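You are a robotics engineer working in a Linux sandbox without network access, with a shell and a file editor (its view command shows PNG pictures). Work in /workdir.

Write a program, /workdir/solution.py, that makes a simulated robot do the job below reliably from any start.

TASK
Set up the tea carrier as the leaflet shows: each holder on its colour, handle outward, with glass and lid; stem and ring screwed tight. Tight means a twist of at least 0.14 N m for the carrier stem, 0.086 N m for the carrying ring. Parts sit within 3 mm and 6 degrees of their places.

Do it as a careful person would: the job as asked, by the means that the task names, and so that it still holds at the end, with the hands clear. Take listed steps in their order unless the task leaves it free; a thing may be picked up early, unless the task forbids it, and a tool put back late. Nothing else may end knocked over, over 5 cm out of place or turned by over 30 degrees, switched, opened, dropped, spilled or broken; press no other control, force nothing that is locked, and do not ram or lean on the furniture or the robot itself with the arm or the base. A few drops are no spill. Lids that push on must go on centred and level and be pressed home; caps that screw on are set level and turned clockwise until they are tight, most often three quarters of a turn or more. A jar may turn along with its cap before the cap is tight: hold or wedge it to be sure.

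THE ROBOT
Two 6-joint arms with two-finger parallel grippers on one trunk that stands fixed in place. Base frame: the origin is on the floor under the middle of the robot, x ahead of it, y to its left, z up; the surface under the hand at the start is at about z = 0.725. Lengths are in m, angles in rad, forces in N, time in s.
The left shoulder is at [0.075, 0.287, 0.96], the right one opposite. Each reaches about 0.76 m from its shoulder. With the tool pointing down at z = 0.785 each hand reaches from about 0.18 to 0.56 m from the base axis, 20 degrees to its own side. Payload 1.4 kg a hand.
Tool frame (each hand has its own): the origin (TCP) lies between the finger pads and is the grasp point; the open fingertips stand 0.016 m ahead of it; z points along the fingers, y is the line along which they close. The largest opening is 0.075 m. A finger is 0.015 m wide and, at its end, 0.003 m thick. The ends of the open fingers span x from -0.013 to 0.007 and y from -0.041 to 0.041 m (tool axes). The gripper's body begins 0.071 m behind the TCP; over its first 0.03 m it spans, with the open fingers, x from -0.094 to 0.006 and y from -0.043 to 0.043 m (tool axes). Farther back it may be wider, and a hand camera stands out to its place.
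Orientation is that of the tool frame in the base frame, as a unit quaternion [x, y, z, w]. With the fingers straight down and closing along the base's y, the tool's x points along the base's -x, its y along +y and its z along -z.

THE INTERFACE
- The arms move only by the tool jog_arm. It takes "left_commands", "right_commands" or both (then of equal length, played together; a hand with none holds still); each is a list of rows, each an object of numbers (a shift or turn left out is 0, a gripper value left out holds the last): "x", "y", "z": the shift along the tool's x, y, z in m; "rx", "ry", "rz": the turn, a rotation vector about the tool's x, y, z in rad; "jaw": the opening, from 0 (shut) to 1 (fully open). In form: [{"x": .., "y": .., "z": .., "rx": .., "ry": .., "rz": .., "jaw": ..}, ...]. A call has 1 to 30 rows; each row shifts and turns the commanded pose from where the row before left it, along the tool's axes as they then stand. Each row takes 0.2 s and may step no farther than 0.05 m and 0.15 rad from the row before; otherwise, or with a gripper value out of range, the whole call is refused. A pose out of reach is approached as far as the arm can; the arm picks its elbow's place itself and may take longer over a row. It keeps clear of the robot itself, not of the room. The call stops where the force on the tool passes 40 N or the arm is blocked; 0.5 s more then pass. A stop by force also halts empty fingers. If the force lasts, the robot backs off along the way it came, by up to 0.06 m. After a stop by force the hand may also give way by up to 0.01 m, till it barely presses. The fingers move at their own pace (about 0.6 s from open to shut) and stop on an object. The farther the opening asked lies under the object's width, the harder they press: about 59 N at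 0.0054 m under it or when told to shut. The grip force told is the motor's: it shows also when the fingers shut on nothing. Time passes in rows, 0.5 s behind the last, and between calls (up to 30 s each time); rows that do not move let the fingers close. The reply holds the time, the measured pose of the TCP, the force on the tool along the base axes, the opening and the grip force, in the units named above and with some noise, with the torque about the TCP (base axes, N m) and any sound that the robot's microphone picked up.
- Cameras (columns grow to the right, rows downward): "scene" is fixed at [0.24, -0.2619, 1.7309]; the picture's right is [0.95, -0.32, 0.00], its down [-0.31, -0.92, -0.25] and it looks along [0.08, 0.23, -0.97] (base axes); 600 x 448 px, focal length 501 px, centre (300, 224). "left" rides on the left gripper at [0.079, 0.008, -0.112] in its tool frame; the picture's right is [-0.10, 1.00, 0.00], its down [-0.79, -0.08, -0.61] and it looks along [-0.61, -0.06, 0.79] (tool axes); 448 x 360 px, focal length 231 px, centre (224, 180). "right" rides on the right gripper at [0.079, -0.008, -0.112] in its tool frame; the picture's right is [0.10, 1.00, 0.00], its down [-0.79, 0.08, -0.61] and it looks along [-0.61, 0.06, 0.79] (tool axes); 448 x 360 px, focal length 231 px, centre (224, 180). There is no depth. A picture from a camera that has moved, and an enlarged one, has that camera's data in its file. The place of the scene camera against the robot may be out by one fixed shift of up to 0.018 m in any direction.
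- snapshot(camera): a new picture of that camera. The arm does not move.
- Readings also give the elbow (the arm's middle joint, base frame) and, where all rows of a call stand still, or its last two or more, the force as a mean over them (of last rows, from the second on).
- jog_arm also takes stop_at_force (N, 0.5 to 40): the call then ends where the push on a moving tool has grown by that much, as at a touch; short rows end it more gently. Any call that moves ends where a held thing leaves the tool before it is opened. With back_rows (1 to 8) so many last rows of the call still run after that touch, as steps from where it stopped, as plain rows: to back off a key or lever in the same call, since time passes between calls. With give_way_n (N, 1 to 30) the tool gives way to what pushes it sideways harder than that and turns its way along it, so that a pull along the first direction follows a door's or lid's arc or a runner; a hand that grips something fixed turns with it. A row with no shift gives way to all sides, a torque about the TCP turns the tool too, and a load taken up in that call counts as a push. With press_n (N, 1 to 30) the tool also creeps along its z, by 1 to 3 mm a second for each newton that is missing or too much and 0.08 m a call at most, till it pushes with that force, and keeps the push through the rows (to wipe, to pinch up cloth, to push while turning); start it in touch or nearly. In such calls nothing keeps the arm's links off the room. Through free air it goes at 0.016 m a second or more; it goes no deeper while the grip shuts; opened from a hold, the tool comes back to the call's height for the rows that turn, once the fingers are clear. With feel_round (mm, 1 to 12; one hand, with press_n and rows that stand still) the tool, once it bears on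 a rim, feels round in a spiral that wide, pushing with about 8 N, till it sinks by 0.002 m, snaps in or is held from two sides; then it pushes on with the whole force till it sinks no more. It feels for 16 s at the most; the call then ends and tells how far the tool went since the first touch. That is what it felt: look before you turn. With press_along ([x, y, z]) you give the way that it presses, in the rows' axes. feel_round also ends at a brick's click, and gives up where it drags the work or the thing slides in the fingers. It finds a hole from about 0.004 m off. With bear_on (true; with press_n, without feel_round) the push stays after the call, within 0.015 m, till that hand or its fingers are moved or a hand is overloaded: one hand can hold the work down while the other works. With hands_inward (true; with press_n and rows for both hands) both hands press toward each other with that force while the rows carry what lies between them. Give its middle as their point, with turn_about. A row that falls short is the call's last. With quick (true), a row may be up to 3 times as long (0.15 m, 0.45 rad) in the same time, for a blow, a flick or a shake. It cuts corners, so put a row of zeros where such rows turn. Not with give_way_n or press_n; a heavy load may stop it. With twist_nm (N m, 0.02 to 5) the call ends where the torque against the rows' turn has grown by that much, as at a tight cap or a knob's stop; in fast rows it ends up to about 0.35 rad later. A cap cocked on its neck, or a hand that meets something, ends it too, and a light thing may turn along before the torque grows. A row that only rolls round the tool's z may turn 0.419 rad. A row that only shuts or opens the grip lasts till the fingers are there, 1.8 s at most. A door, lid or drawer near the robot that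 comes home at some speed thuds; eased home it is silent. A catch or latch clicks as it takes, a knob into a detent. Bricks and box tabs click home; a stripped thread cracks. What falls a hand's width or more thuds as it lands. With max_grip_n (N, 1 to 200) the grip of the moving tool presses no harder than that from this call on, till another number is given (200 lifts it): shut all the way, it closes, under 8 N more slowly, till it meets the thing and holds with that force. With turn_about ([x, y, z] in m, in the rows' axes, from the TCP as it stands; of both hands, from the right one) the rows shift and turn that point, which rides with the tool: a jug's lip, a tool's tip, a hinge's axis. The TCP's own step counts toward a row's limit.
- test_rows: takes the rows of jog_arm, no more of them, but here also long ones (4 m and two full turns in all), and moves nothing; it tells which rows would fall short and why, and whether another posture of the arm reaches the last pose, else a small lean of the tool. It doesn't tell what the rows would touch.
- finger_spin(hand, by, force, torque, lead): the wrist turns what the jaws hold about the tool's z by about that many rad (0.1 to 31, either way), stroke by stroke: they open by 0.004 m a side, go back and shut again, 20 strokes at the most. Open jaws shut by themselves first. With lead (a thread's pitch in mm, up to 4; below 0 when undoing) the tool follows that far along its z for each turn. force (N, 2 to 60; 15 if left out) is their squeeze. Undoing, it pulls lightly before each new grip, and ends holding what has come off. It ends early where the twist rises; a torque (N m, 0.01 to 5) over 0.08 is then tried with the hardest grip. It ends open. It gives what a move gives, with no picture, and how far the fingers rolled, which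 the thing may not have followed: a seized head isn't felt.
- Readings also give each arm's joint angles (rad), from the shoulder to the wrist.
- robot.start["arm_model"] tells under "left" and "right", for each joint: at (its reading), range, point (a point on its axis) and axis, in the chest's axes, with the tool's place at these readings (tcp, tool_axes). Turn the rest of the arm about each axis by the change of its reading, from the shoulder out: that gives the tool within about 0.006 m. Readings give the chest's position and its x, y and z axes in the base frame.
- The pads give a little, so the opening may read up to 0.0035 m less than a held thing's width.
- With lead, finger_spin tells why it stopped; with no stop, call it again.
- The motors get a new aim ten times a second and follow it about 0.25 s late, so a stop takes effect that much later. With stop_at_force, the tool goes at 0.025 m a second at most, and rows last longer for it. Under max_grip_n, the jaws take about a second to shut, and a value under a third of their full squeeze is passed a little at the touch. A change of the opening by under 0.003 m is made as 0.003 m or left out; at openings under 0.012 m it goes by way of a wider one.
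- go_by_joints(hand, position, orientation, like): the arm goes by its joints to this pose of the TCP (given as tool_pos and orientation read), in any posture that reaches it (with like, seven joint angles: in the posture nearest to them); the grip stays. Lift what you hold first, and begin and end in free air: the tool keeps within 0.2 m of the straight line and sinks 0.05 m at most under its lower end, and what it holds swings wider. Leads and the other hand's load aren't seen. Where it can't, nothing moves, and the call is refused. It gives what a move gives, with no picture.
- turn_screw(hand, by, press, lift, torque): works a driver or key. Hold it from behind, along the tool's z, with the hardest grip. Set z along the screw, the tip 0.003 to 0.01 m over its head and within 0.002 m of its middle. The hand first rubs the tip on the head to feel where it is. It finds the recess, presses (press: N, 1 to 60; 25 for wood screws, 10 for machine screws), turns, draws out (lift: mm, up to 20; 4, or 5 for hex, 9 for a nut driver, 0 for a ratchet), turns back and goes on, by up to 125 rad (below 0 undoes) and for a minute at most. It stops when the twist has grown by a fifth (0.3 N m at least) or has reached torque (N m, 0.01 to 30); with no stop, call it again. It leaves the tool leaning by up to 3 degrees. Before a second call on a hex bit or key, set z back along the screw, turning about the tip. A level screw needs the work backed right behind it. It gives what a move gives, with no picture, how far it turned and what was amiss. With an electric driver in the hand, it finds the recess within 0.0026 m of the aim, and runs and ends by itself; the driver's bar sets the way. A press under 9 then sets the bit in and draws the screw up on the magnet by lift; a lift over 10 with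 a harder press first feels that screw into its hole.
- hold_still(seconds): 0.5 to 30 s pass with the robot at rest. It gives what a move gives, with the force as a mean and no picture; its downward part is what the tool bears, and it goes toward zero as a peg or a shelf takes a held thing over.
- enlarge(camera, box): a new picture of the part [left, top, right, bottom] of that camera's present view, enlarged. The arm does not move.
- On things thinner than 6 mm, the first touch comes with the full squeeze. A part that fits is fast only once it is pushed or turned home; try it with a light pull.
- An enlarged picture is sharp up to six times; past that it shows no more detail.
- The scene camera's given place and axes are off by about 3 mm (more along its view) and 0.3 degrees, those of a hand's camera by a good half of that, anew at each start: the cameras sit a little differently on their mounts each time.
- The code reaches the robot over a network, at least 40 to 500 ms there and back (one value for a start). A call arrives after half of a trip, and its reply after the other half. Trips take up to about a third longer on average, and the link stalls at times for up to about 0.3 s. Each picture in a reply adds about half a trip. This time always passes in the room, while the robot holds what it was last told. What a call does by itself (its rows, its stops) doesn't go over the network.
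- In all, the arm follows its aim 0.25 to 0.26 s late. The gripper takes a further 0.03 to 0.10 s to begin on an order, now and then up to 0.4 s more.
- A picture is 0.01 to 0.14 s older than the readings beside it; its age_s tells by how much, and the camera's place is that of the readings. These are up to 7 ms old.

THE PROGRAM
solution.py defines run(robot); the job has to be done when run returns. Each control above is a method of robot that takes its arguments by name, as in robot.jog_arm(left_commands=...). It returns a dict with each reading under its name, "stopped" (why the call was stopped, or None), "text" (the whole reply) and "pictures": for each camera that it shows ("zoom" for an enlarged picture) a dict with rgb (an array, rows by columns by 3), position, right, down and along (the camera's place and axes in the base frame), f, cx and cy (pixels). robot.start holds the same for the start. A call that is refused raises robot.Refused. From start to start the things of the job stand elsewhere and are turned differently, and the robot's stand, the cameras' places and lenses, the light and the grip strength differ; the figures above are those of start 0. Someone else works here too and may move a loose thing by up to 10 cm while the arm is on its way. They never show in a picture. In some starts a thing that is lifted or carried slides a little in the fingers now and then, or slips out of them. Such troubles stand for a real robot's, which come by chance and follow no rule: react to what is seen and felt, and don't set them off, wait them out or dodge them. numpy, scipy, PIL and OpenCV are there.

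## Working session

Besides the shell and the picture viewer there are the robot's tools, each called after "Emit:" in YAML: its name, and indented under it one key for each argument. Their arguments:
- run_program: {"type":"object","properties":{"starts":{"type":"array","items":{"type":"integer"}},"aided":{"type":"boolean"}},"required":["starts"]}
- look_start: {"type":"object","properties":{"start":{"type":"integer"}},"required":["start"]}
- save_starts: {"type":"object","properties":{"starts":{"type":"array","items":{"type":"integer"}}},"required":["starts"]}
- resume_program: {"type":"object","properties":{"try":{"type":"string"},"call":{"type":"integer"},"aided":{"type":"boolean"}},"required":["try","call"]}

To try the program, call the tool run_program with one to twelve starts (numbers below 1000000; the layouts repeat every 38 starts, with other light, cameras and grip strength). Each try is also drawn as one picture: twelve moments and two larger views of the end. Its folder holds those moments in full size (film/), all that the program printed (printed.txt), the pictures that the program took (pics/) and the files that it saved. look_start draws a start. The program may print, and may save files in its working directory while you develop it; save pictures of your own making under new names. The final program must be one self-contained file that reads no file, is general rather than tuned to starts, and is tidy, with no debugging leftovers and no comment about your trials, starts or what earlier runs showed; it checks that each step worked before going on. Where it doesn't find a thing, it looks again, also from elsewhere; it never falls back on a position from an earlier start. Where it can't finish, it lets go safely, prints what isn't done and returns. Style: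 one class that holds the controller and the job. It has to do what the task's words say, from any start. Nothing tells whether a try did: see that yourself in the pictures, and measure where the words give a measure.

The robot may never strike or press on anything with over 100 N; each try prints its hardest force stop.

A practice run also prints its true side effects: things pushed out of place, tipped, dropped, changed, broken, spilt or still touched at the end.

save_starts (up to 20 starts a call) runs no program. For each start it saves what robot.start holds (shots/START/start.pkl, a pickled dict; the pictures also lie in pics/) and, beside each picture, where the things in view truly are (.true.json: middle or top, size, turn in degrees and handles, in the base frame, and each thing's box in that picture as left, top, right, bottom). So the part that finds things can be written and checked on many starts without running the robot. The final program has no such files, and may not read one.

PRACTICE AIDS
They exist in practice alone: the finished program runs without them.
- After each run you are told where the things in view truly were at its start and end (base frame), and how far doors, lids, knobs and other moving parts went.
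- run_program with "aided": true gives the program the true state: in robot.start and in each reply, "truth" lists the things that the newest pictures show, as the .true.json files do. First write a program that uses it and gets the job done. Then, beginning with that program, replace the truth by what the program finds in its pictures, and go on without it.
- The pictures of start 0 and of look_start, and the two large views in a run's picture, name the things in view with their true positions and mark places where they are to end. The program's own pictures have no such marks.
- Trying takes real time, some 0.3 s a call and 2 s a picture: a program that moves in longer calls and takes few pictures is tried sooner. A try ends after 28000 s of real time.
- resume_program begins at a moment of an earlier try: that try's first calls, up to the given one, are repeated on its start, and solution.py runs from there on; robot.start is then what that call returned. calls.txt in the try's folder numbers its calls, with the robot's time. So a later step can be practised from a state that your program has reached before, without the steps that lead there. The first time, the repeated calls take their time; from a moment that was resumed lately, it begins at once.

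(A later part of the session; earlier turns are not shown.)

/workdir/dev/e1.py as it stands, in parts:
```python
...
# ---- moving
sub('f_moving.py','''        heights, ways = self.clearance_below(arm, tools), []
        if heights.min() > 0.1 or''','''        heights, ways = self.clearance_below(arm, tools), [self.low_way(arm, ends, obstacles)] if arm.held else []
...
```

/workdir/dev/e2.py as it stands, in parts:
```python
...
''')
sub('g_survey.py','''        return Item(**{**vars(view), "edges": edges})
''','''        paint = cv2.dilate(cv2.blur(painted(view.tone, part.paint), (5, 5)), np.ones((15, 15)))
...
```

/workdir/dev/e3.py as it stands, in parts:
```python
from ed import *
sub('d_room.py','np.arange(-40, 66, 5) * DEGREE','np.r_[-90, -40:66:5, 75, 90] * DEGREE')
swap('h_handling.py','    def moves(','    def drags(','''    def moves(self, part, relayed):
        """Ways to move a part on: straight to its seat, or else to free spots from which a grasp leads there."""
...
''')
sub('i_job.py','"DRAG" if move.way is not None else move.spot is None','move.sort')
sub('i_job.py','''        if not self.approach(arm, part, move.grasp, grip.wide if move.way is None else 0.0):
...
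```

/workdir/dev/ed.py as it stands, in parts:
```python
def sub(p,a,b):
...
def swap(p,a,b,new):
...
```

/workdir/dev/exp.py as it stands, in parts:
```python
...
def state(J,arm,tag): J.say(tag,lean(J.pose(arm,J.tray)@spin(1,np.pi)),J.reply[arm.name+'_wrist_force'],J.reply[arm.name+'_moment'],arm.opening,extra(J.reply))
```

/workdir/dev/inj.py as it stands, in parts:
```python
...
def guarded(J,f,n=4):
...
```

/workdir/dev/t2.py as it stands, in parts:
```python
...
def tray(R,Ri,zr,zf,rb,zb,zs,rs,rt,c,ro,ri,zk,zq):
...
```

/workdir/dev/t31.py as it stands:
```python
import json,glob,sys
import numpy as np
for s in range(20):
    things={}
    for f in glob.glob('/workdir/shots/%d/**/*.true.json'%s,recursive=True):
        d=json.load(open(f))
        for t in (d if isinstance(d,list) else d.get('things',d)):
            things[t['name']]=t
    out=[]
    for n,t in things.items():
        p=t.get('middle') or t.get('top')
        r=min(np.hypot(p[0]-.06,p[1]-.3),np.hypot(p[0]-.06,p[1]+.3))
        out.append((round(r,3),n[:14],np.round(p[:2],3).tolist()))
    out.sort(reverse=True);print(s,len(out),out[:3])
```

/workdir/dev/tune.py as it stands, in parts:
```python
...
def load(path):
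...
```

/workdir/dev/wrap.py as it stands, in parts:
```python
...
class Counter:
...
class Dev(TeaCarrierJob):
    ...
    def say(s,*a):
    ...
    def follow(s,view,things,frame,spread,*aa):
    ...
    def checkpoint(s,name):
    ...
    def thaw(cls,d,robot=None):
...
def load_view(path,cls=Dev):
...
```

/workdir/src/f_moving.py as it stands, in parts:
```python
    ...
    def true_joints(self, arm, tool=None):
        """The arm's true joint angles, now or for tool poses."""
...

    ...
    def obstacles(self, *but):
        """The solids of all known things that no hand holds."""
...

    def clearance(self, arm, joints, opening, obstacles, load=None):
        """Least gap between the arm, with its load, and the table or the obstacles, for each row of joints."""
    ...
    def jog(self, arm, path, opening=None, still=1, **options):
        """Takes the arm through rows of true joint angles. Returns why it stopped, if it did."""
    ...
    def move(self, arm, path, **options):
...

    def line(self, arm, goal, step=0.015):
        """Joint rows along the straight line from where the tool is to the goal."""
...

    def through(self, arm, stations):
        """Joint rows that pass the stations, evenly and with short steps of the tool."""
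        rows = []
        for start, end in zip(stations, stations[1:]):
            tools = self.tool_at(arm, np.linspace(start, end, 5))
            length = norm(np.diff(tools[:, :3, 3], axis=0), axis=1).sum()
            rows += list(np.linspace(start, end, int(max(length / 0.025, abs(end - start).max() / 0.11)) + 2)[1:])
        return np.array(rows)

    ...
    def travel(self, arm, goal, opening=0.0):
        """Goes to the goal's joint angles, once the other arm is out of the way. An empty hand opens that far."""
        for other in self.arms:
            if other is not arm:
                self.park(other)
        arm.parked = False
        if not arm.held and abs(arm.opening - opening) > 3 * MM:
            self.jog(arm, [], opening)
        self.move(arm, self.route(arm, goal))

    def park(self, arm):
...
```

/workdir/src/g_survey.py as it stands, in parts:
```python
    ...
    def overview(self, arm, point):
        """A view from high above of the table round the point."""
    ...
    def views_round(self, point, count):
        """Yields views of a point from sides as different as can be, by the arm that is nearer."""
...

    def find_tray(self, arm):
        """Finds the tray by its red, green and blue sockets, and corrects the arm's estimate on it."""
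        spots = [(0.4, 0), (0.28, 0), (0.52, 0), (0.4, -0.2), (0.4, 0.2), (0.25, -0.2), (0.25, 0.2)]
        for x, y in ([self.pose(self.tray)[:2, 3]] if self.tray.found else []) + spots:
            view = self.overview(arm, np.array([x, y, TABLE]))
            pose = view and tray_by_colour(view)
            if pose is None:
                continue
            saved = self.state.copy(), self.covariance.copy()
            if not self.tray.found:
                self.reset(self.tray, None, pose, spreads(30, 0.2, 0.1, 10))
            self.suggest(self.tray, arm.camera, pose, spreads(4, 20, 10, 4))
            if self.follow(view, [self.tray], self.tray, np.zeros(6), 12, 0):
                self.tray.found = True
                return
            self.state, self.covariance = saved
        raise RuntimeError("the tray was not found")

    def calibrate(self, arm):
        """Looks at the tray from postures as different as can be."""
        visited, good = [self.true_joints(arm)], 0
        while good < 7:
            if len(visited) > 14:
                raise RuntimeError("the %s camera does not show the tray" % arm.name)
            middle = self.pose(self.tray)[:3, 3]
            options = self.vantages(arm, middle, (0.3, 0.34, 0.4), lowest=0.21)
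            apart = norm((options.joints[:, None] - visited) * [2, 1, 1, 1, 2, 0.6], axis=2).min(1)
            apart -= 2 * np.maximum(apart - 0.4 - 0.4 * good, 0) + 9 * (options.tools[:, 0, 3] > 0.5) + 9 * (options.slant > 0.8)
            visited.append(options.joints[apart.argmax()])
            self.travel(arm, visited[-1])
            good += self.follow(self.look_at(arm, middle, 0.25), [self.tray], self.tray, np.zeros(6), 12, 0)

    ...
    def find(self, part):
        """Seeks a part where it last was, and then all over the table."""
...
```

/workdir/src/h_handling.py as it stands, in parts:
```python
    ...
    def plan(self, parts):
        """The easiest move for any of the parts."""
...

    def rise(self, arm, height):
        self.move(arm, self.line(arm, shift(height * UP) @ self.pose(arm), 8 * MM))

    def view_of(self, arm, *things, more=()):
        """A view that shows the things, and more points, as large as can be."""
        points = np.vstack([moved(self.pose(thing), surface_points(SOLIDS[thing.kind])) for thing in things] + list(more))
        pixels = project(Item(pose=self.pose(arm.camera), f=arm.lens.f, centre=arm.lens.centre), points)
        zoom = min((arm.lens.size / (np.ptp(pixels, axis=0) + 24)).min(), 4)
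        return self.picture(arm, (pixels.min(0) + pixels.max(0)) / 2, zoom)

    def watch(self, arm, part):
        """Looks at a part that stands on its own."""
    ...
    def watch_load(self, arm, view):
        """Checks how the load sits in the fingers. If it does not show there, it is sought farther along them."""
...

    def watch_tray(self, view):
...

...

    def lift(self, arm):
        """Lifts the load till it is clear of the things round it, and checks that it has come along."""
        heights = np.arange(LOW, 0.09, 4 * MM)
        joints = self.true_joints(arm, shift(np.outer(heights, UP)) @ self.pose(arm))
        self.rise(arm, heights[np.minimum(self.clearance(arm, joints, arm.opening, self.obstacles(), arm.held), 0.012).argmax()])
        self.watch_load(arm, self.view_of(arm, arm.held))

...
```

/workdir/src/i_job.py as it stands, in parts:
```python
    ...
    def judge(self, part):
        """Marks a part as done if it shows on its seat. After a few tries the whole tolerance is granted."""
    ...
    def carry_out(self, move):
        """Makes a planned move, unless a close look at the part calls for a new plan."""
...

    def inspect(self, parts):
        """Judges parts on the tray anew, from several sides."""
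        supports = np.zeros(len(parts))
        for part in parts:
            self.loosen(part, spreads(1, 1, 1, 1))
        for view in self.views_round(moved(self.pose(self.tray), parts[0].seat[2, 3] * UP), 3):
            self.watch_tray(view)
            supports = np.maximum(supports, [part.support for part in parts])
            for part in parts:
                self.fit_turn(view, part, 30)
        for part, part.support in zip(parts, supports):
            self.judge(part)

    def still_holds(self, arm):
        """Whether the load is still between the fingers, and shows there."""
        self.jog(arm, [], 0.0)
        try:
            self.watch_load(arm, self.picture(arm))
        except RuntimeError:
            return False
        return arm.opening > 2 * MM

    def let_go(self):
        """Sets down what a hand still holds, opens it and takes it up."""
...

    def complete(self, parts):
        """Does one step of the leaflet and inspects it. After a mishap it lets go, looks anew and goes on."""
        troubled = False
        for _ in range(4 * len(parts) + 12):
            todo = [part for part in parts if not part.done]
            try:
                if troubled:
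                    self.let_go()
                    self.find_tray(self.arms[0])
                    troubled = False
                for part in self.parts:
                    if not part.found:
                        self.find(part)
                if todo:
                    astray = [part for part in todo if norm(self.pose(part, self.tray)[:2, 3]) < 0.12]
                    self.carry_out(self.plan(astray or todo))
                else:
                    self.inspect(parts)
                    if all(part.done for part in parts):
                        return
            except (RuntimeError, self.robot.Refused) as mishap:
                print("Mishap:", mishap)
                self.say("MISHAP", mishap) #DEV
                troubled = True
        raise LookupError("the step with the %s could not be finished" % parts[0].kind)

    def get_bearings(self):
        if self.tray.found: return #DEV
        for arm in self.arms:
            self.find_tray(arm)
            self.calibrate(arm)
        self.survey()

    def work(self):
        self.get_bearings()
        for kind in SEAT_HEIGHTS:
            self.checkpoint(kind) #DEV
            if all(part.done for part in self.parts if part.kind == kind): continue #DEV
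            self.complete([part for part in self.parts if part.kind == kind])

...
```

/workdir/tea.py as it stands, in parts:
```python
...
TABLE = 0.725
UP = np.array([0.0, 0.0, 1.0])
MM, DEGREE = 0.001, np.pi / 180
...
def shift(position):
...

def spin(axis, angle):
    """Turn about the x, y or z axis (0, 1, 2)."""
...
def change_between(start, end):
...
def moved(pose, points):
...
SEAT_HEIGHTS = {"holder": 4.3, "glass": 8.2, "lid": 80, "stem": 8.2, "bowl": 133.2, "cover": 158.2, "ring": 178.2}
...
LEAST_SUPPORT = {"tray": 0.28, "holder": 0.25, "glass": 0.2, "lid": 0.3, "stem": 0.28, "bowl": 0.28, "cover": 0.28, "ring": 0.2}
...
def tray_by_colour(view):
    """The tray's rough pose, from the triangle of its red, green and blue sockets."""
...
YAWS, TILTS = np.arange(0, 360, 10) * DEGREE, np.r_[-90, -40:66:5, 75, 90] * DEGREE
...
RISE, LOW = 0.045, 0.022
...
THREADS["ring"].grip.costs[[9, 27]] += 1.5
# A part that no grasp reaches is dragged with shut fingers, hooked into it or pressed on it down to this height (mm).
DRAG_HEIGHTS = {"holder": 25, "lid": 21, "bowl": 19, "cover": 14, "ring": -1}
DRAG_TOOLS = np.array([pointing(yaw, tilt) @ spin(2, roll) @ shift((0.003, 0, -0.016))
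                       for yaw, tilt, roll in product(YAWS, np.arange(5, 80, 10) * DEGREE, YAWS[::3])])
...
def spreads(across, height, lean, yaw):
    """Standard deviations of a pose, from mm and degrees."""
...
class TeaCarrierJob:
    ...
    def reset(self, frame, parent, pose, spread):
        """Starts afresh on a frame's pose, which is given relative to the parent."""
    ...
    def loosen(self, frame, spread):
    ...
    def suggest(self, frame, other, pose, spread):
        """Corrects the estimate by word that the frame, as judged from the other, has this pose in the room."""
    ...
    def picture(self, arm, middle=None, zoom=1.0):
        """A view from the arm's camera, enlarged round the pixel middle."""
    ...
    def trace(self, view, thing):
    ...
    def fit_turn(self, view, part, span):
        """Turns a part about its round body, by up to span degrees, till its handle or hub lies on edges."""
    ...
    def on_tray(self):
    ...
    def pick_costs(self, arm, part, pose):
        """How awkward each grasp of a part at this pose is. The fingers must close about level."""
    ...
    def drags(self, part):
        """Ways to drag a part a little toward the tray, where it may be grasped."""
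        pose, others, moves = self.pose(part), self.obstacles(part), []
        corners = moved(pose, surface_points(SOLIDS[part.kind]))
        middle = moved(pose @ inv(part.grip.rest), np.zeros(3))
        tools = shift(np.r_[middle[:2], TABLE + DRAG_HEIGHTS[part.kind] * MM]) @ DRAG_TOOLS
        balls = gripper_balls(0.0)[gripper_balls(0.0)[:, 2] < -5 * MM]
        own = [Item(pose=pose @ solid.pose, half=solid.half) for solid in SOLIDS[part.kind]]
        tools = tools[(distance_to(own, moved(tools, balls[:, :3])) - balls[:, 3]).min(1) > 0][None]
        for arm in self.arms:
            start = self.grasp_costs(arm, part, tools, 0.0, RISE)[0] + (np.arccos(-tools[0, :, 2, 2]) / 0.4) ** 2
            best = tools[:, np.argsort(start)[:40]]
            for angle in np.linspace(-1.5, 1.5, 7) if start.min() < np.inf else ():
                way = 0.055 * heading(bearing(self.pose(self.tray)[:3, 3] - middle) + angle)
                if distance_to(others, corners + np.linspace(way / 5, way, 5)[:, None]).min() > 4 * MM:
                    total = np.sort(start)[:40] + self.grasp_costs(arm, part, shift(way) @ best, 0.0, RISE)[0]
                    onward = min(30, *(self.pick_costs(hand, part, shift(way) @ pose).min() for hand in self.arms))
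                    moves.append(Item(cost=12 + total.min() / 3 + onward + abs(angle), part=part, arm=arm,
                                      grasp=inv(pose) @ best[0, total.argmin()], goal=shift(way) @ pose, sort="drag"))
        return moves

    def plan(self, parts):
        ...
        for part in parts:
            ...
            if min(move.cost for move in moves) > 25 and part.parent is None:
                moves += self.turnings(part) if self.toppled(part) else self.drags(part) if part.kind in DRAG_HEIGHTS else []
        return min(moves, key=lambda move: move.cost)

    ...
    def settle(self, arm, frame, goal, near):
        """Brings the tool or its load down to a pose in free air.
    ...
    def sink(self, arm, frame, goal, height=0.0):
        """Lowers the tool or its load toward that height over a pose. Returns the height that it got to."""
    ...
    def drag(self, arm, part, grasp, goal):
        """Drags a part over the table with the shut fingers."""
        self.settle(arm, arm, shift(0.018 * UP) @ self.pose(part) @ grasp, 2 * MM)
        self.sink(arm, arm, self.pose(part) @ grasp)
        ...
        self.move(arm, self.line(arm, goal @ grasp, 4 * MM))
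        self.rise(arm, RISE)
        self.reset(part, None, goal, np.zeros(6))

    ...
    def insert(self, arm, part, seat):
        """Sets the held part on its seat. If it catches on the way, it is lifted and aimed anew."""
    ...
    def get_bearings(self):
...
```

```bash
cd /workdir && f=$(find shots/19 -name "*scene*.true.json" | head -1); head -c 700 $f; echo; sed -i "s/p=t.get('middle') or t.get('top')/p=next(v for k,v in t.items() if k.startswith(('middle','top','pos','centre','center')))/" dev/t31.py; python dev/t31.py
```

```text
{"time_s": 0.0, "things": [{"name": "tea carrier", "centre": [0.469, -0.002, 0.734], "size": [0.208, 0.208, 0.018], "yaw": -96.0, "tilt": 0, "foot_top_z": [0.725, 0.743], "box": [221, 201, 287, 266]}, {"name": "red glass holder", "centre": [0.437, 0.178, 0.743], "size": [0.066, 0.049, 0.036], "yaw": 98.0, "tilt": 0, "foot_top_z": [0.725, 0.761], "box": [214, 273, 232, 293]}, {"name": "small tea glass", "centre": [0.346, -0.196, 0.764], "size": [0.051, 0.051, 0.078], "yaw": -8.0, "tilt": 0, "foot_top_z": [0.725, 0.803], "box": [317, 202, 334, 221]}, {"name": "tea lid", "centre": [0.791, 0.256, 0.738], "size": [0.054, 0.054, 0.027], "yaw": 100.0, "tilt": 0, "foot_top_z": [0.725, 0.752], "box":
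0 8 [(np.float64(0.423), 'blue glass hol', [0.447, 0.129]), (np.float64(0.393), 'tea carrier', [0.353, -0.038]), (np.float64(0.343), 'red glass hold', [0.353, 0.121])]
1 8 [(np.float64(0.63), 'tea lid', [0.679, -0.184]), (np.float64(0.503), 'blue glass hol', [0.548, 0.177]), (np.float64(0.5), 'tea carrier', [0.465, -0.007])]
2 8 [(np.float64(0.669), 'small tea glas', [0.719, -0.413]), (np.float64(0.55), 'blue glass hol', [0.538, 0.028]), (np.float64(0.542), 'tea lid', [0.597, -0.376])]
3 8 [(np.float64(0.58), 'tea lid', [0.639, -0.336]), (np.float64(0.518), 'blue glass hol', [0.55, 0.133]), (np.float64(0.457), 'tea carrier', [0.434, -0.037])]
4 8 [(np.float64(0.548), 'tea lid', [0.608, -0.296]), (np.float64(0.487), 'blue glass hol', [0.495, 0.08]), (np.float64(0.408), 'red glass hold', [0.392, 0.062])]
5 8 [(np.float64(0.539), 'tea lid', [0.598, -0.269]), (np.float64(0.505), 'blue glass hol', [0.503, 0.058]), (np.float64(0.417), 'red glass hold', [0.41, 0.073])]
6 8 [(np.float64(0.563), 'tea lid', [0.616, -0.212]), (np.float64(0.452), 'blue glass hol', [0.475, 0.12]), (np.float64(0.413), 'tea carrier', [0.385, -0.045])]
7 8 [(np.float64(0.48), 'tea lid', [0.531, -0.394]), (np.float64(0.443), 'blue glass hol', [0.445, 0.08]), (np.float64(0.371), 'red glass hold', [0.357, 0.078])]
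8 8 [(np.float64(0.443), 'blue glass hol', [0.445, 0.08]), (np.float64(0.426), 'tea lid', [0.485, -0.27]), (np.float64(0.371), 'red glass hold', [0.357, 0.078])]
9 8 [(np.float64(0.619), 'tea lid', [0.642, -0.089]), (np.float64(0.491), 'blue glass hol', [0.545, 0.225]), (np.float64(0.457), 'tea carrier', [0.438, 0.044])]
10 8 [(np.float64(0.686), 'tea lid', [0.746, -0.298]), (np.float64(0.472), 'blue glass hol', [0.504, 0.14]), (np.float64(0.438), 'tea carrier', [0.412, -0.039])]
11 8 [(np.float64(0.693), 'tea lid', [0.752, -0.267]), (np.float64(0.5), 'blue glass hol', [0.545, 0.18]), (np.float64(0.48), 'tea carrier', [0.436, 0.001])]
12 8 [(np.float64(0.579), 'carrier sugar ', [0.638, 0.268]), (np.float64(0.395), 'tea lid', [0.438, -0.184]), (np.float64(0.364), 'tea carrier', [0.289, 0.017])]
13 8 [(np.float64(0.596), 'blue glass hol', [0.6, -0.048]), (np.float64(0.48), 'tea lid', [0.532, -0.215]), (np.float64(0.41), 'tea carrier', [0.382, -0.046])]
14 8 [(np.float64(0.632), 'small tea glas', [0.686, -0.387]), (np.float64(0.535), 'tea lid', [0.595, -0.279]), (np.float64(0.495), 'blue glass hol', [0.496, 0.066])]
15 8 [(np.float64(0.491), 'tea lid', [0.551, -0.303]), (np.float64(0.464), 'blue glass hol', [0.472, 0.086]), (np.float64(0.377), 'red glass hold', [0.364, 0.077])]
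16 8 [(np.float64(0.506), 'tea lid', [0.558, -0.212]), (np.float64(0.421), 'blue glass hol', [0.445, 0.13]), (np.float64(0.386), 'tea carrier', [0.35, -0.045])]
17 8 [(np.float64(0.495), 'tea lid', [0.555, -0.318]), (np.float64(0.475), 'blue glass hol', [0.493, 0.104]), (np.float64(0.437), 'tea carrier', [0.419, -0.05])]
18 8 [(np.float64(0.62), 'tea lid', [0.671, -0.406]), (np.float64(0.512), 'blue glass hol', [0.495, 0.03]), (np.float64(0.441), 'red glass hold', [0.407, 0.028])]
19 8 [(np.float64(0.609), 'tea lid', [0.669, -0.276]), (np.float64(0.506), 'tea carrier', [0.469, -0.002]), (np.float64(0.503), 'blue glass hol', [0.547, 0.174])]
```

```bash
cd /workdir && cat > dev/t31.py <<'E'
import json,glob,sys
sys.path.insert(0,'/workdir/dev')
from wrap import *
for s in range(20):
    things={}
    for f in glob.glob('/workdir/shots/%d/**/*.true.json'%s,recursive=True):
        for t in json.load(open(f))['things']: things[tuple(t['centre'])]=t['name']
    out=sorted([(float(round(min(np.hypot(p[0]-.06,p[1]-.3),np.hypot(p[0]-.06,p[1]+.3)),3)),n[-12:]) for p,n in things.items()],reverse=True)
    print(s,len(out),out[:3])
J=Dev.thaw('/workdir/runs/028_start19/cp_lid.pkl')
arm=J.arms[0]
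print(np.degrees(J.state[arm.slot][:6]),J.pose(arm.parent)[:3,3])
for t in J.things: t.found=False
for kind in ('holder','glass','lid','bowl','cover','stem','ring'):
    part=[p for p in J.parts if p.kind==kind][-1]
    grip=part.grip
    res=[]
    for r in np.arange(.6,.8,.005):
        pose=shift((.06+r,.3,TABLE))@(spin(2,np.pi/2) if kind=='holder' else np.eye(4))@grip.rest
        c=J.pick_costs(arm,part,pose)
        if c.min()<np.inf: res.append((round(float(r),3),round(float(c.min()),1),int(np.degrees(TILTS[c.min(0).argmin()]))))
    print(kind,res[-6:])
E
python dev/t31.py
```

```text
0 16 [(0.56, 'tea lid'), (0.556, 'tea lid'), (0.525, 'll tea glass')]
1 16 [(0.642, 'tea lid'), (0.636, 'tea lid'), (0.63, 'tea lid')]
2 16 [(0.669, 'll tea glass'), (0.626, 'tea lid'), (0.554, 'tea lid')]
3 16 [(0.626, 'tea lid'), (0.621, 'tea lid'), (0.609, 'tea lid')]
4 16 [(0.61, 'tea lid'), (0.575, 'tea lid'), (0.551, 'tea lid')]
5 16 [(0.635, 'tea lid'), (0.61, 'll tea glass'), (0.583, 'tea lid')]
6 16 [(0.59, 'tea lid'), (0.563, 'tea lid'), (0.551, 'tea lid')]
7 16 [(0.532, 'tea lid'), (0.521, 'tea lid'), (0.515, 'tea lid')]
8 16 [(0.571, 'll tea glass'), (0.565, 'tea lid'), (0.539, 'tea lid')]
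9 16 [(0.692, 'tea lid'), (0.638, 'tea lid'), (0.622, 'tea lid')]
10 16 [(0.686, 'tea lid'), (0.574, 'tea lid'), (0.562, 'tea lid')]
11 16 [(0.693, 'tea lid'), (0.647, 'tea lid'), (0.609, 'll tea glass')]
12 16 [(0.579, 'r sugar bowl'), (0.483, 'tea lid'), (0.474, 'tea lid')]
13 16 [(0.686, 'll tea glass'), (0.674, 'tea lid'), (0.606, 'tea lid')]
14 16 [(0.632, 'll tea glass'), (0.608, 'tea lid'), (0.58, 'tea lid')]
15 16 [(0.623, 'tea lid'), (0.563, 'tea lid'), (0.508, 'tea lid')]
16 16 [(0.556, 'tea lid'), (0.527, 'tea lid'), (0.524, 'tea lid')]
17 16 [(0.598, 'tea lid'), (0.594, 'tea lid'), (0.557, 'tea lid')]
18 16 [(0.62, 'tea lid'), (0.608, 'tea lid'), (0.573, 'tea lid')]
19 16 [(0.732, 'tea lid'), (0.67, 'tea lid'), (0.625, 'tea lid')]
[ 0.24 -0.18  0.21  0.42 -0.38  0.57] [0.06 0.3  0.96]
holder [(0.645, 3.3, 55), (0.65, 3.6, 55), (0.655, 4.0, 55), (0.66, 4.6, 55), (0.665, 5.6, 55), (0.67, 10.6, 55)]
glass [(0.715, 3.8, 65), (0.72, 4.0, 65), (0.725, 4.3, 65), (0.73, 4.8, 65), (0.735, 5.6, 65), (0.74, 8.4, 65)]
lid [(0.685, 2.7, 55), (0.69, 2.9, 55), (0.695, 3.3, 55), (0.7, 3.7, 55), (0.705, 4.5, 55), (0.71, 6.9, 55)]
bowl [(0.685, 3.5, 50), (0.69, 4.4, 50), (0.695, 5.6, 55), (0.7, 6.1, 55), (0.705, 6.9, 55), (0.71, 9.6, 55)]
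cover [(0.685, 3.5, 50), (0.69, 4.0, 55), (0.695, 4.3, 55), (0.7, 4.8, 55), (0.705, 5.6, 55), (0.71, 8.2, 55)]
stem [(0.755, 6.4, 75), (0.76, 7.3, 90), (0.765, 7.7, 90), (0.77, 8.2, 90), (0.775, 9.1, 90), (0.78, 12.7, 90)]
ring [(0.67, 2.6, 50), (0.675, 2.8, 50), (0.68, 3.2, 50), (0.685, 3.8, 50), (0.69, 4.7, 50), (0.695, 8.9, 50)]
```

```bash
cd /workdir && cat > dev/t32.py <<'E'
import json,glob,sys,re
sys.path.insert(0,'/workdir/dev')
from wrap import *
for run in sorted(glob.glob('/workdir/runs/026_start*'))[:7]:
    L=open(run+'/log.txt').read().split('\n')
    ends=[(int(l.split()[0]),l.split()[-1]) for l in L if 'CHECKPOINT' in l and l.split()[-1] in('stem','bowl','cover','ring')]+[(9999,'end')]
    calls=sorted(int(f[-8:-4]) for f in glob.glob(run+'/views/*.pkl'))
    for n,name in ends:
        res={}
        for c in [c for c in calls if c<=n][-3:]:
            J,v=load_view('%s/views/%04d.pkl'%(run,c));J.say=lambda *a:0
            J.follow(v,J.on_tray(),J.tray,spreads(5,0,0,3),0)
            for k,p in enumerate(J.parts):
                if p.done: res.setdefault((k,p.kind),[]).append((len(J.trace(v,p).points),round(float(p.support),2)))
        worst=sorted(res.items(),key=lambda kv:max(s for _,s in kv[1])/LEAST_SUPPORT[kv[0][1]])[:2]
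        print(run[-7:],name,[(k[1],v) for k,v in worst])
E
python dev/t32.py
```

```text
start10 stem [('holder', [(0, 0.0), (0, 0.0), (0, 0.0)]), ('holder', [(0, 0.0), (0, 0.0), (0, 0.0)])]
start10 bowl [('holder', [(152, 0.42), (0, 0.0), (0, 0.0)]), ('glass', [(0, 0.0), (16, 0.0), (140, 0.39)])]
start10 cover [('holder', [(0, 0.0), (0, 0.0), (0, 0.0)]), ('holder', [(0, 0.0), (0, 0.0), (0, 0.0)])]
start10 ring [('holder', [(0, 0.0), (0, 0.0), (0, 0.0)]), ('holder', [(0, 0.0), (0, 0.0), (0, 0.0)])]
start10 end [('holder', [(0, 0.0), (0, 0.0), (0, 0.0)]), ('holder', [(0, 0.0), (0, 0.0), (0, 0.0)])]
start11 stem [('holder', [(0, 0.0), (0, 0.0), (0, 0.0)]), ('holder', [(0, 0.0), (0, 0.0), (0, 0.0)])]
start11 bowl [('holder', [(133, 0.38), (0, 0.0), (0, 0.0)]), ('holder', [(176, 0.44), (132, 0.44), (160, 0.5)])]
start11 cover [('holder', [(0, 0.0), (0, 0.0), (0, 0.0)]), ('holder', [(0, 0.0), (0, 0.0), (0, 0.0)])]
start11 ring [('holder', [(0, 0.0), (0, 0.0), (0, 0.0)]), ('holder', [(0, 0.0), (0, 0.0), (0, 0.0)])]
start11 end [('holder', [(0, 0.0), (0, 0.0), (0, 0.0)]), ('holder', [(0, 0.0), (0, 0.0), (0, 0.0)])]
start13 stem [('holder', [(0, 0.0), (0, 0.0), (0, 0.0)]), ('holder', [(0, 0.0), (0, 0.0), (0, 0.0)])]
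start13 bowl [('holder', [(0, 0.0), (50, 0.45), (118, 0.27)]), ('holder', [(89, 0.49), (0, 0.0), (0, 0.0)])]
start13 cover [('holder', [(0, 0.0), (0, 0.0), (0, 0.0)]), ('holder', [(0, 0.0), (0, 0.0), (7, 0.0)])]
start13 ring [('holder', [(0, 0.0), (0, 0.0), (0, 0.0)]), ('holder', [(3, 0.0), (0, 0.0), (0, 0.0)])]
start13 end [('holder', [(0, 0.0), (0, 0.0), (0, 0.0)]), ('holder', [(0, 0.0), (0, 0.0), (0, 0.0)])]
start14 stem [('holder', [(0, 0.0), (0, 0.0), (0, 0.0)]), ('holder', [(0, 0.0), (0, 0.0), (0, 0.0)])]
start14 bowl [('holder', [(0, 0.0), (180, 0.48), (233, 0.48)]), ('holder', [(18, 0.52), (0, 0.0), (0, 0.0)])]
start14 cover [('holder', [(0, 0.0), (0, 0.0), (0, 0.0)]), ('holder', [(0, 0.0), (0, 0.0), (0, 0.0)])]
start14 ring [('holder', [(0, 0.0), (0, 0.0), (0, 0.0)]), ('holder', [(15, 0.0), (2, 0.0), (17, 0.0)])]
start14 end [('holder', [(0, 0.0), (0, 0.0), (0, 0.0)]), ('holder', [(0, 0.0), (0, 0.0), (0, 0.0)])]
start15 end [('holder', [(0, 0.0), (0, 0.0), (0, 0.0)]), ('holder', [(0, 0.0), (0, 0.0), (0, 0.0)])]
_start5 stem [('holder', [(0, 0.0), (0, 0.0), (0, 0.0)]), ('holder', [(0, 0.0), (0, 0.0), (0, 0.0)])]
_start5 bowl [('glass', [(125, 0.37), (100, 0.42), (239, 0.41)]), ('holder', [(77, 0.54), (0, 0.0), (0, 0.0)])]
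_start5 cover [('holder', [(0, 0.0), (0, 0.0), (0, 0.0)]), ('holder', [(0, 0.0), (0, 0.0), (0, 0.0)])]
_start5 ring [('holder', [(0, 0.0), (0, 0.0), (0, 0.0)]), ('holder', [(0, 0.0), (0, 0.0), (0, 0.0)])]
_start5 end [('holder', [(0, 0.0), (0, 0.0), (0, 0.0)]), ('holder', [(0, 0.0), (0, 0.0), (0, 0.0)])]
_start6 stem [('holder', [(0, 0.0), (0, 0.0), (0, 0.0)]), ('holder', [(0, 0.0), (0, 0.0), (0, 0.0)])]
_start6 bowl [('holder', [(59, 0.35), (0, 0.0), (0, 0.0)]), ('holder', [(0, 0.0), (148, 0.4), (170, 0.37)])]
_start6 cover [('holder', [(0, 0.0), (0, 0.0), (0, 0.0)]), ('holder', [(5, 0.0), (0, 0.0), (9, 0.0)])]
_start6 ring [('holder', [(0, 0.0), (0, 0.0), (0, 0.0)]), ('holder', [(0, 0.0), (0, 0.0), (0, 0.0)])]
_start6 end [('holder', [(0, 0.0), (0, 0.0), (0, 0.0)]), ('holder', [(0, 0.0), (0, 0.0), (0, 0.0)])]
```

```bash
cd /workdir && cat > dev/t32.py <<'E'
import json,glob,sys,re
sys.path.insert(0,'/workdir/dev')
from wrap import *
allr={}
for run in sorted(glob.glob('/workdir/runs/026_start*'))[:10]:
    L=open(run+'/log.txt').read().split('\n')
    ends=[(int(l.split()[0]),l.split()[-1]) for l in L if 'CHECKPOINT' in l and l.split()[-1] in('lid','stem','bowl','cover','ring')]+[(9999,'end')]
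    calls=sorted(int(f[-8:-4]) for f in glob.glob(run+'/views/*.pkl'))
    for n,name in ends:
        res={}
        for c in [c for c in calls if c<=n][-3:]:
            J,v=load_view('%s/views/%04d.pkl'%(run,c));J.say=lambda *a:0
            J.follow(v,J.on_tray(),J.tray,spreads(5,0,0,3),0)
            for k,p in enumerate(J.parts):
                if p.done: res.setdefault((k,p.kind),[]).append((len(J.trace(v,p).points),round(float(p.support),2)))
        for k,v in res.items(): allr.setdefault(k[1],[]).append((max(s for _,s in v),max(n for n,_ in v),run[-2:],name))
for k,v in allr.items():
    w=sorted(x for x in v if x[1]>=60);print(k,len(v),len(w),w[:5],np.median([x[0] for x in w]))
# a true case
for c in (678,681,683):
    J,v=load_view('/workdir/runs/028_start4/views/%04d.pkl'%c);J.say=lambda *a:0
    J.follow(v,J.on_tray(),J.tray,spreads(5,0,0,3),0)
    print([(p.kind,len(J.trace(v,p).points),round(float(p.support),2)) for p in J.parts if 'white' in p.name])
E
python dev/t32.py
```

```text
holder 273 112 [(0.0, 118, 't7', 'lid'), (0.27, 109, '13', 'lid'), (0.36, 68, '10', 'cover'), (0.36, 100, '11', 'cover'), (0.36, 448, '13', 'lid')] 0.52
glass 261 113 [(0.0, 65, '10', 'lid'), (0.27, 215, '10', 'lid'), (0.28, 98, '10', 'cover'), (0.28, 247, 't9', 'lid'), (0.3, 130, 't8', 'ring')] 0.52
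lid 216 98 [(0.51, 92, 't7', 'bowl'), (0.53, 67, 't7', 'stem'), (0.53, 119, 't7', 'bowl'), (0.53, 177, '10', 'stem'), (0.56, 83, '11', 'stem')] 0.69
stem 27 9 [(0.33, 156, '10', 'cover'), (0.37, 153, 't6', 'cover'), (0.38, 151, 't7', 'cover'), (0.44, 144, 't8', 'cover'), (0.56, 142, '11', 'cover')] 0.56
bowl 18 9 [(0.57, 502, '10', 'ring'), (0.64, 446, 't9', 'ring'), (0.65, 450, '11', 'ring'), (0.67, 500, 't7', 'ring'), (0.67, 524, '14', 'ring')] 0.67
cover 9 8 [(0.58, 131, 't7', 'end'), (0.6, 106, '10', 'end'), (0.66, 86, '14', 'end'), (0.66, 93, '11', 'end'), (0.73, 122, '13', 'end')] 0.6950000000000001
[('holder', 105, 0.0), ('glass', 138, 0.0), ('lid', 148, 0.0)]
[('holder', 175, 0.0), ('glass', 170, 0.0), ('lid', 189, 0.0)]
[('holder', 128, 0.0), ('glass', 139, 0.0), ('lid', 150, 0.0)]
```

```bash
cd /workdir && cat dev/ed.py dev/build.py dev/inj.py dev/sol_dev.py solution.py
```

```text
def sub(p,a,b):
    p='/workdir/src/'+p;s=open(p).read();assert s.count(a)==1,(p,s.count(a),a);open(p,'w').write(s.replace(a,b))
def swap(p,a,b,new):
    "replace from marker a up to (not including) marker b"
    p='/workdir/src/'+p;s=open(p).read();i=s.index(a);j=s.index(b,i+1) if b else len(s);open(p,'w').write(s[:i]+new+s[j:])
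import glob,re
s=''.join(open(f).read() for f in sorted(glob.glob('/workdir/src/*.py')))
open('/workdir/tea.py','w').write(s)
c=''.join(l for l in s.splitlines(True) if not l.rstrip().endswith('#DEV'))
assert 'DEV' not in c and 'self.say' not in c
compile(c,'clean','exec');open('/workdir/clean.py','w').write(c)
from wrap import *
def guarded(J,f,n=4):
    for _ in range(n):
        try:
            if f(): return
        except (RuntimeError,J.robot.Refused) as e: J.say('MISHAP',e);J.let_go()
def spill(J,part,lean,height=.02):
    "dev only: let a held part fall, leaning"
    g=part.grip;best=Item(cost=np.inf);S=J.free_spots(part);S=S[np.argsort(norm(S[:,:2,3]-[.4,0],axis=1))[:8]]
    for arm in J.arms:
        picks=J.pick_costs(arm,part,J.pose(part))-np.where(np.isfinite(g.costs),g.costs,0)
        for t in range(1,len(TILTS)-2,2):
            y=picks[:,t].argmin()
            if picks[y,t]==np.inf: continue
            grasp=g.poses[y,t]
            C=(S[:,None,None]@spin(2,YAWS)[:,None]@spin(1,np.array([-lean,lean])*DEGREE)).reshape(-1,4,4)@spin(2,-YAWS[y])@g.rest
            mid=moved(C,surface_points(SOLIDS[part.kind]));C[:,2,3]+=TABLE+height-mid[...,2].min(-1);mid=moved(C,surface_points(SOLIDS[part.kind]))
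            c=J.grasp_costs(arm,part,(C@grasp)[None],WIDEST,RISE)[0]+picks[y,t]-100*np.minimum(distance_to(J.obstacles(part),mid*[1,1,0]+[0,0,TABLE+.01]).min(1),.04)+8*norm(C[:,:2,3]-[.4,0],axis=1)
            if c.min()<best.cost: best=Item(cost=c.min(),arm=arm,grasp=grasp,pose=C[c.argmin()])
    J.say('SPILL',part.name,best.cost,brief(best.pose));arm=best.arm
    def f():
        if not part.found: J.find(part)
        J.approach(arm,part,best.grasp,g.wide);J.take(arm,part,best.grasp);J.lift(arm);return True
    guarded(J,f)
    J.travel(arm,J.true_joints(arm,best.pose@best.grasp));J.jog(arm,[],WIDEST,still=8);J.rise(arm,.06);J.let_go()
def upright(J,part):
    def f():
        if not part.found: J.find(part)
        ms=J.moves(part,True);m=min(ms,key=lambda m:m.cost)
        if m.cost>25 and J.toppled(part): m=min(ms+J.turnings(part),key=lambda m:m.cost)
        P=J.pose(part);J.carry_out(m)
        return part.found and not J.toppled(part)
    guarded(J,f,6);J.say('UPRIGHT',part.name,part.found,brief(J.pose(part)))
def test(J,s):
    J.get_bearings();J.checkpoint('holder');K=lambda k:[p for p in J.parts if p.kind==k];near=lambda k,n=0:sorted(K(k),key=lambda p:norm(J.pose(p)[:2,3]-[.36,0]))[n]
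    for p in J.parts:
        if not p.found: J.find(p)
    if s in(16,1):
        for n in(0,1): p=near('glass',n);spill(J,p,50,.01);J.checkpoint('spilt%d'%n);upright(J,p)
    if s==17:
        p=near('holder');spill(J,p,70,.005);J.checkpoint('spilt');upright(J,p)
    if s==0: spill(J,J.stem,65,.005);J.checkpoint('spilt');J.complete([J.stem])
import sys
sys.path.insert(0,'/workdir/dev')
from wrap import *
def run(robot):
    J=Dev(Counter(robot));t0=time.time()
    try: J.run()
    except Exception: J.say(traceback.format_exc());print(traceback.format_exc()[-400:])
    print('real %.0f cpu %.0f calls %d'%(time.time()-t0,time.process_time(),J.robot.n))
import sys,os
sys.path.insert(0,'/workdir/dev')
from inj import *
def run(robot):
    J=Dev(Counter(robot));t0=time.time();s=int(os.getcwd().split('start')[-1])
    try: test(J,s) if s in(16,1,17,0) else J.run()
    except Exception: J.say(traceback.format_exc());print(traceback.format_exc()[-300:])
    print('real %.0f cpu %.0f calls %d'%(time.time()-t0,time.process_time(),J.robot.n))
```

```bash
cd /workdir && cp -r src dev/src_028 && cat > dev/e4.py <<'E'
import sys;sys.path.insert(0,'/workdir/dev')
from ed import *
sub('f_moving.py','''        if not arm.held and abs(arm.opening - opening) > 3 * MM:
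            self.jog(arm, [], opening)
''','''        if not arm.held and abs(arm.opening - opening) > 3 * MM:
            self.rise_clear(arm, 0, opening)
            self.jog(arm, [], opening)
''')
sub('h_handling.py','''    def rise(self, arm, height):
        self.move(arm, self.line(arm, shift(height * UP) @ self.pose(arm), 8 * MM))

''','')
sub('f_moving.py','''    def through(self''','''    def rise(self, arm, height):
        if height:
            self.move(arm, self.line(arm, shift(height * UP) @ self.pose(arm), 8 * MM))

    def rise_clear(self, arm, least, opening):
        """Rises by least or more, till the hand at that opening and its load are clear of the things round them."""
        heights = np.arange(least, 0.09, 4 * MM)
        joints = self.true_joints(arm, shift(np.outer(heights, UP)) @ self.pose(arm))
        self.rise(arm, heights[np.minimum(self.clearance(arm, joints, opening, self.obstacles(), arm.held), 0.012).argmax()])

    def through(self''')
swap('h_handling.py','    def lift(self','        self.watch_load(arm, self.view_of(arm, arm.held))','''    def lift(self, arm):
        """Lifts the load and checks that it has come along."""
        self.rise_clear(arm, LOW, arm.opening)
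''')
swap('g_survey.py','    def find_tray','    def calibrate','''    def find_tray(self, arm):
        """Finds the tray by its red, green and blue sockets or near where it was, and corrects the estimate on it."""
        for x, y in [self.pose(self.tray)[:2, 3], (0.28, 0), (0.52, 0), (0.4, -0.2), (0.4, 0.2), (0.25, -0.2), (0.25, 0.2)]:
            view = self.overview(arm, np.array([x, y, TABLE]))
            pose, saved = view and tray_by_colour(view), (self.state.copy(), self.covariance.copy())
            if pose is not None:
                if not self.tray.found:
                    self.reset(self.tray, None, pose, spreads(30, 0.2, 0.1, 10))
                self.suggest(self.tray, arm.camera, pose, spreads(4, 20, 10, 4))
            elif not (view and self.tray.found and any(part.done for part in self.parts)):
                continue
            if self.follow(view, [self.tray], self.tray, np.zeros(6), 12, 0):
                self.tray.found = True
                return
            self.state, self.covariance = saved
        raise RuntimeError("the tray was not found")

''')
swap('i_job.py','    def inspect','    def still_holds','''    def inspect(self, kind):
        """Looks at the tray from several sides: judges the parts of a kind anew, and checks that the others are there."""
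        placed = [part for part in self.parts if part.done]
        fresh = [part for part in placed if part.kind == kind]
        supports, exposures = np.zeros((2, len(placed)))
        for part in fresh:
            self.loosen(part, spreads(1, 1, 1, 1))
        for view in self.views_round(moved(self.pose(self.tray), SEAT_HEIGHTS[kind] * MM * UP), 3):
            self.watch_tray(view)
            supports = np.maximum(supports, [part.support for part in placed])
            exposures += [len(self.trace(view, part).points) for part in placed]
            for part in fresh:
                self.fit_turn(view, part, 30)
        for part, part.support, exposure in zip(placed, supports, exposures):
            if part.kind == kind:
                self.judge(part)
            elif exposure > 250 and not part.support:
                self.say("MISSING", part.name, exposure) #DEV
                part.found = part.done = False

''')
swap('i_job.py','    def complete','    def get_bearings','''    def next_parts(self, parts):
        """Those of the parts that come next: of the earliest step, and first any that lie astray on the tray."""
        todo = [part for part in parts if part.kind == parts[0].kind]
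        return [part for part in todo if norm(self.pose(part, self.tray)[:2, 3]) < 0.12] or todo

    def complete(self, kind):
        """Does one step of the leaflet and inspects it. After a mishap it lets go, looks anew and goes on."""
        step = [k for k, part in enumerate(self.parts) if part.kind == kind]
        parts, troubled = self.parts[:step[-1] + 1], False
        for _ in range(4 * len(step) + 12):
            try:
                if troubled:
                    self.let_go()
                    self.find_tray(self.arms[0])
                    self.inspect(kind)
                    troubled = False
                for part in self.parts:
                    if not part.found:
                        self.find(part)
                todo = [part for part in parts if not part.done]
                if todo:
                    self.carry_out(self.plan(self.next_parts(todo)))
                else:
                    self.inspect(kind)
                    if all(part.done for part in parts):
                        return
            except (RuntimeError, self.robot.Refused) as mishap:
                print("Mishap:", mishap)
                self.say("MISHAP", mishap) #DEV
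                troubled = True
        raise LookupError("the step with the %s could not be finished" % kind)

''')
sub('i_job.py','self.complete([part for part in self.parts if part.kind == kind])','self.complete(kind)')
E
python dev/e4.py && python dev/build.py; grep -n "" runs/028_start17/log.txt | sed -n '/SPILL/,$p' | cut -c1-160 | head -30; python dev/mm.py 4 0.7 028_17:r118-127
```

```text
58:86 t151 SPILL holder for the red place -2.7670455741903375 [390.  120.  752.5] [ 80.9  56.7 140.6]
59:90 t178 follow 90 [239, 240, 152, 240, 184] 0.1s holder:0.59 [ 1.2 -0.3  0.7]
60:92 t180   miss [-0.74 -0.88  0.46 -0.17  0.29  0.33]
61:93 t180 follow 93 [262, 261, 244, 242, 151] 0.2s holder:0.64 [ 0.   0.2 -0.3]
62:94 t183   at [-1.82  0.57 -1.04 -0.13  0.2   0.3 ]
63:95 t185   opening 0.0473 20.6
64:97 t186 follow 97 [181, 189, 49, 52, 170] 0.2s holder:0.68 [ 0.4  0.5 -0.4]
65:97 t186   low [22 22 22 22 22 22 22 22 22 22 22 22 22 22] [0 0 0 0 0 0 0 0 0 0 0 0 0 0] 30
66:102 t202 follow 102 [0, 0, 0, 0, 0] 0.1s holder:0.00 [0. 0. 0.]
67:102 t202 follow 102 [0, 0, 0, 0, 0, 0, 0, 0, 0, 0, 0, 0, 0, 0, 0, 0, 0, 0, 0, 0, 0, 0, 0, 0, 0, 0, 0, 0, 0, 0, 0, 0] 0.8s holder:0.00 [0. 0. 0.]
68:102 t202 CHECKPOINT spilt
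69:111 t225 holder for the red place (167, 199) 0.3893826 0.32817506805241375
70:111 t225 holder for the red place (159, 209) 0.3125532 0.25139632679015794
71:111 t225 FALLEN holder for the red place [423.8 171.5 750.5] [ 118.8   45.7 -126. ] 0.79 0.0
72:111 t225 FALLEN holder for the red place [388.3 157.6 754.2] [25.1 90.7 58.4] 0.47 0.71
73:111 t225 FALLEN holder for the red place [424.7 172.7 750.9] [ 117.2   28.  -115.4] 0.78 0.71
74:111 t225 FALLEN holder for the red place [385.9 158.1 760. ] [29.4 91.9 57.8] 0.36 0.71
75:111 t225 FALLEN holder for the red place [353.5 -55.7 729.3] [ -0.    0.  -36.9] 0.12 0.71
76:111 t225 SOUGHT holder for the red place True 0.71 [423.8 171.5 750.5] [ 118.8   45.7 -126. ]
77:111 t225 PLAN holder for the red place left inf relay 159.59919068450785
78:111 t225 MISHAP no hand can bring the holder for the red place to its place
79:119 t271 holder for the red place (134, 146) 0.36508358 0.3036960795270875
80:119 t271 holder for the red place (132, 159) 0.31734914 0.2548072403204356
81:119 t271 FALLEN holder for the red place [423.8 174.4 753.1] [ 112.4    2.9 -102. ] 0.78 0.0
82:119 t271 FALLEN holder for the red place [391.2 160.5 755.4] [27.5 94.2 58. ] 0.76 0.7
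83:119 t271 FALLEN holder for the red place [424.6 172.6 750.6] [ 116.    28.9 -117.5] 0.78 0.7
84:119 t271 FALLEN holder for the red place [423.7 174.5 752. ] [ 111.9    3.6 -102.3] 0.79 0.7
85:119 t271 FALLEN holder for the red place [353.5 -55.7 729.3] [  0.    0.  179.1] 0.0 0.71
86:119 t271 SOUGHT holder for the red place True 0.71 [423.7 174.5 752. ] [ 111.9    3.6 -102.3]
87:119 t271 PLAN holder for the red place left inf relay 161.28177848914368
```

View /workdir/dev/m.png

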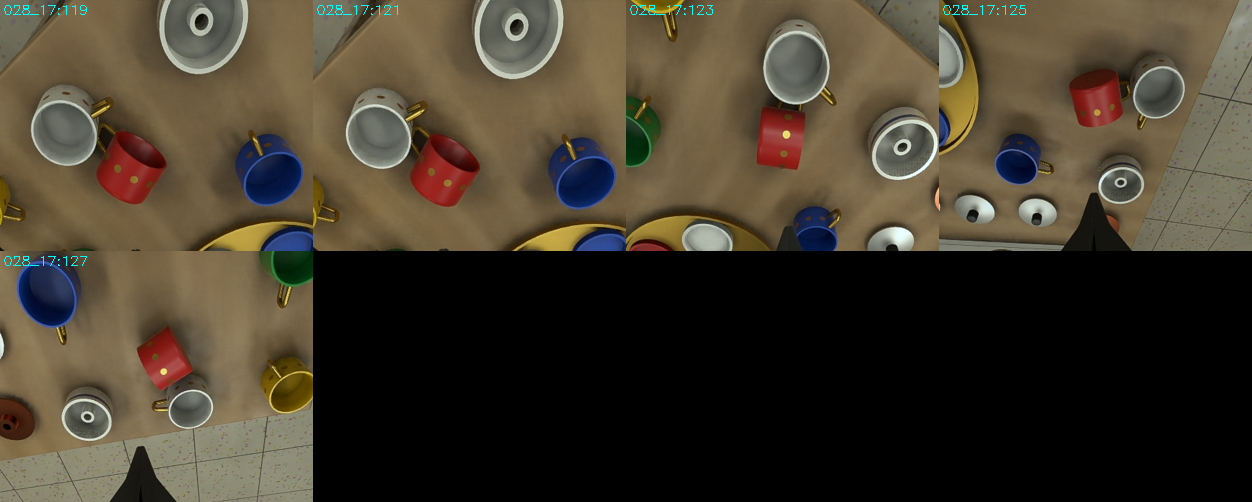

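```bash
cd /workdir && cat > dev/e4.py <<'E'
import sys;sys.path.insert(0,'/workdir/dev')
from ed import *
sub('d_room.py','''# A part that no grasp reaches is dragged with shut fingers, hooked into it or pressed on it down to this height (mm).
DRAG_HEIGHTS = {"holder": 25, "lid": 21, "bowl": 19, "cover": 14, "ring": -1}
''','''# A part that no grasp reaches is dragged with shut fingers, hooked into it or pressed on its top.
# The height of the fingertips, and how much lower the soft arm has to aim (mm).
DRAGS = {"holder": (25, 2), "lid": (24, 16), "bowl": (19, 2), "cover": (17, 16), "ring": (-1, 2)}
''')
sub('h_handling.py','TABLE + DRAG_HEIGHTS[part.kind] * MM','TABLE + DRAGS[part.kind][0] * MM')
sub('h_handling.py','if part.kind in DRAG_HEIGHTS else','if part.kind in DRAGS else')
swap('h_handling.py','        self.settle(arm, arm, shift(0.018 * UP) @ self.pose(part) @ grasp, 2 * MM)','        self.rise(arm, RISE)\n        self.reset(part, None, goal, np.zeros(6))','''        press = DRAGS[part.kind][1] * MM
        self.settle(arm, arm, shift(0.018 * UP) @ self.pose(part) @ grasp, 2 * MM)
        self.sink(arm, arm, self.pose(part) @ grasp, -press)
        part.found = False
        self.picture(arm) #DEV
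        start = self.pose(part) @ grasp
        tools = shift(np.outer(np.linspace(0, 1, 14), (goal @ grasp - start)[:3, 3]) - press * UP) @ start
        self.move(arm, self.true_joints(arm, tools))
        self.say("  dragged", change_between(goal @ grasp, self.pose(arm)) * [1e3, 1e3, 1e3, 57, 57, 57], self.reply[arm.name + "_wrist_force"]); self.picture(arm) #DEV
''')
E
python dev/e4.py && python dev/build.py && cat >> dev/inj.py <<'E'
def dragtest(J):
    J.get_bearings();J.checkpoint('holder')
    p=max([p for p in J.parts if p.kind=='lid'],key=lambda p:J.pose(p)[0,3])
    for n in range(6):
        def f():
            if not p.found: J.find(p)
            m=J.plan([p])
            if m.sort!='drag': return True
            J.carry_out(m)
        guarded(J,f,1)
        if not p.found: J.find(p)
        if J.plan([p]).sort!='drag': break
E
cat > solution.py <<'E'
import sys,os
sys.path.insert(0,'/workdir/dev')
from inj import *
def run(robot):
    J=Dev(Counter(robot));t0=time.time();s=int(os.getcwd().split('start')[-1])
    try: dragtest(J) if s==19 else J.run()
    except Exception: J.say(traceback.format_exc());print(traceback.format_exc()[-300:])
    print('real %.0f cpu %.0f calls %d'%(time.time()-t0,time.process_time(),J.robot.n))
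E
grep -n "def jog" -A8 tea.py | head -12
```

```text
905:    def jog(self, arm, path, opening=None, still=1, **options):
906-        """Takes the arm through rows of true joint angles. Returns why it stopped, if it did."""
907-        aims = []
908-        for joints in path:
909-            read = joints - arm.terms @ self.state[arm.slot]
910-            aims.append(arm.parent.pose @ links(joints - self.error_terms(arm, read) @ self.state[arm.slot])[-1])
911-        rows = []
912-        for start, end in zip([arm.reading] + aims, aims):
913-            step = change_between(np.eye(4), inv(start) @ end)
```

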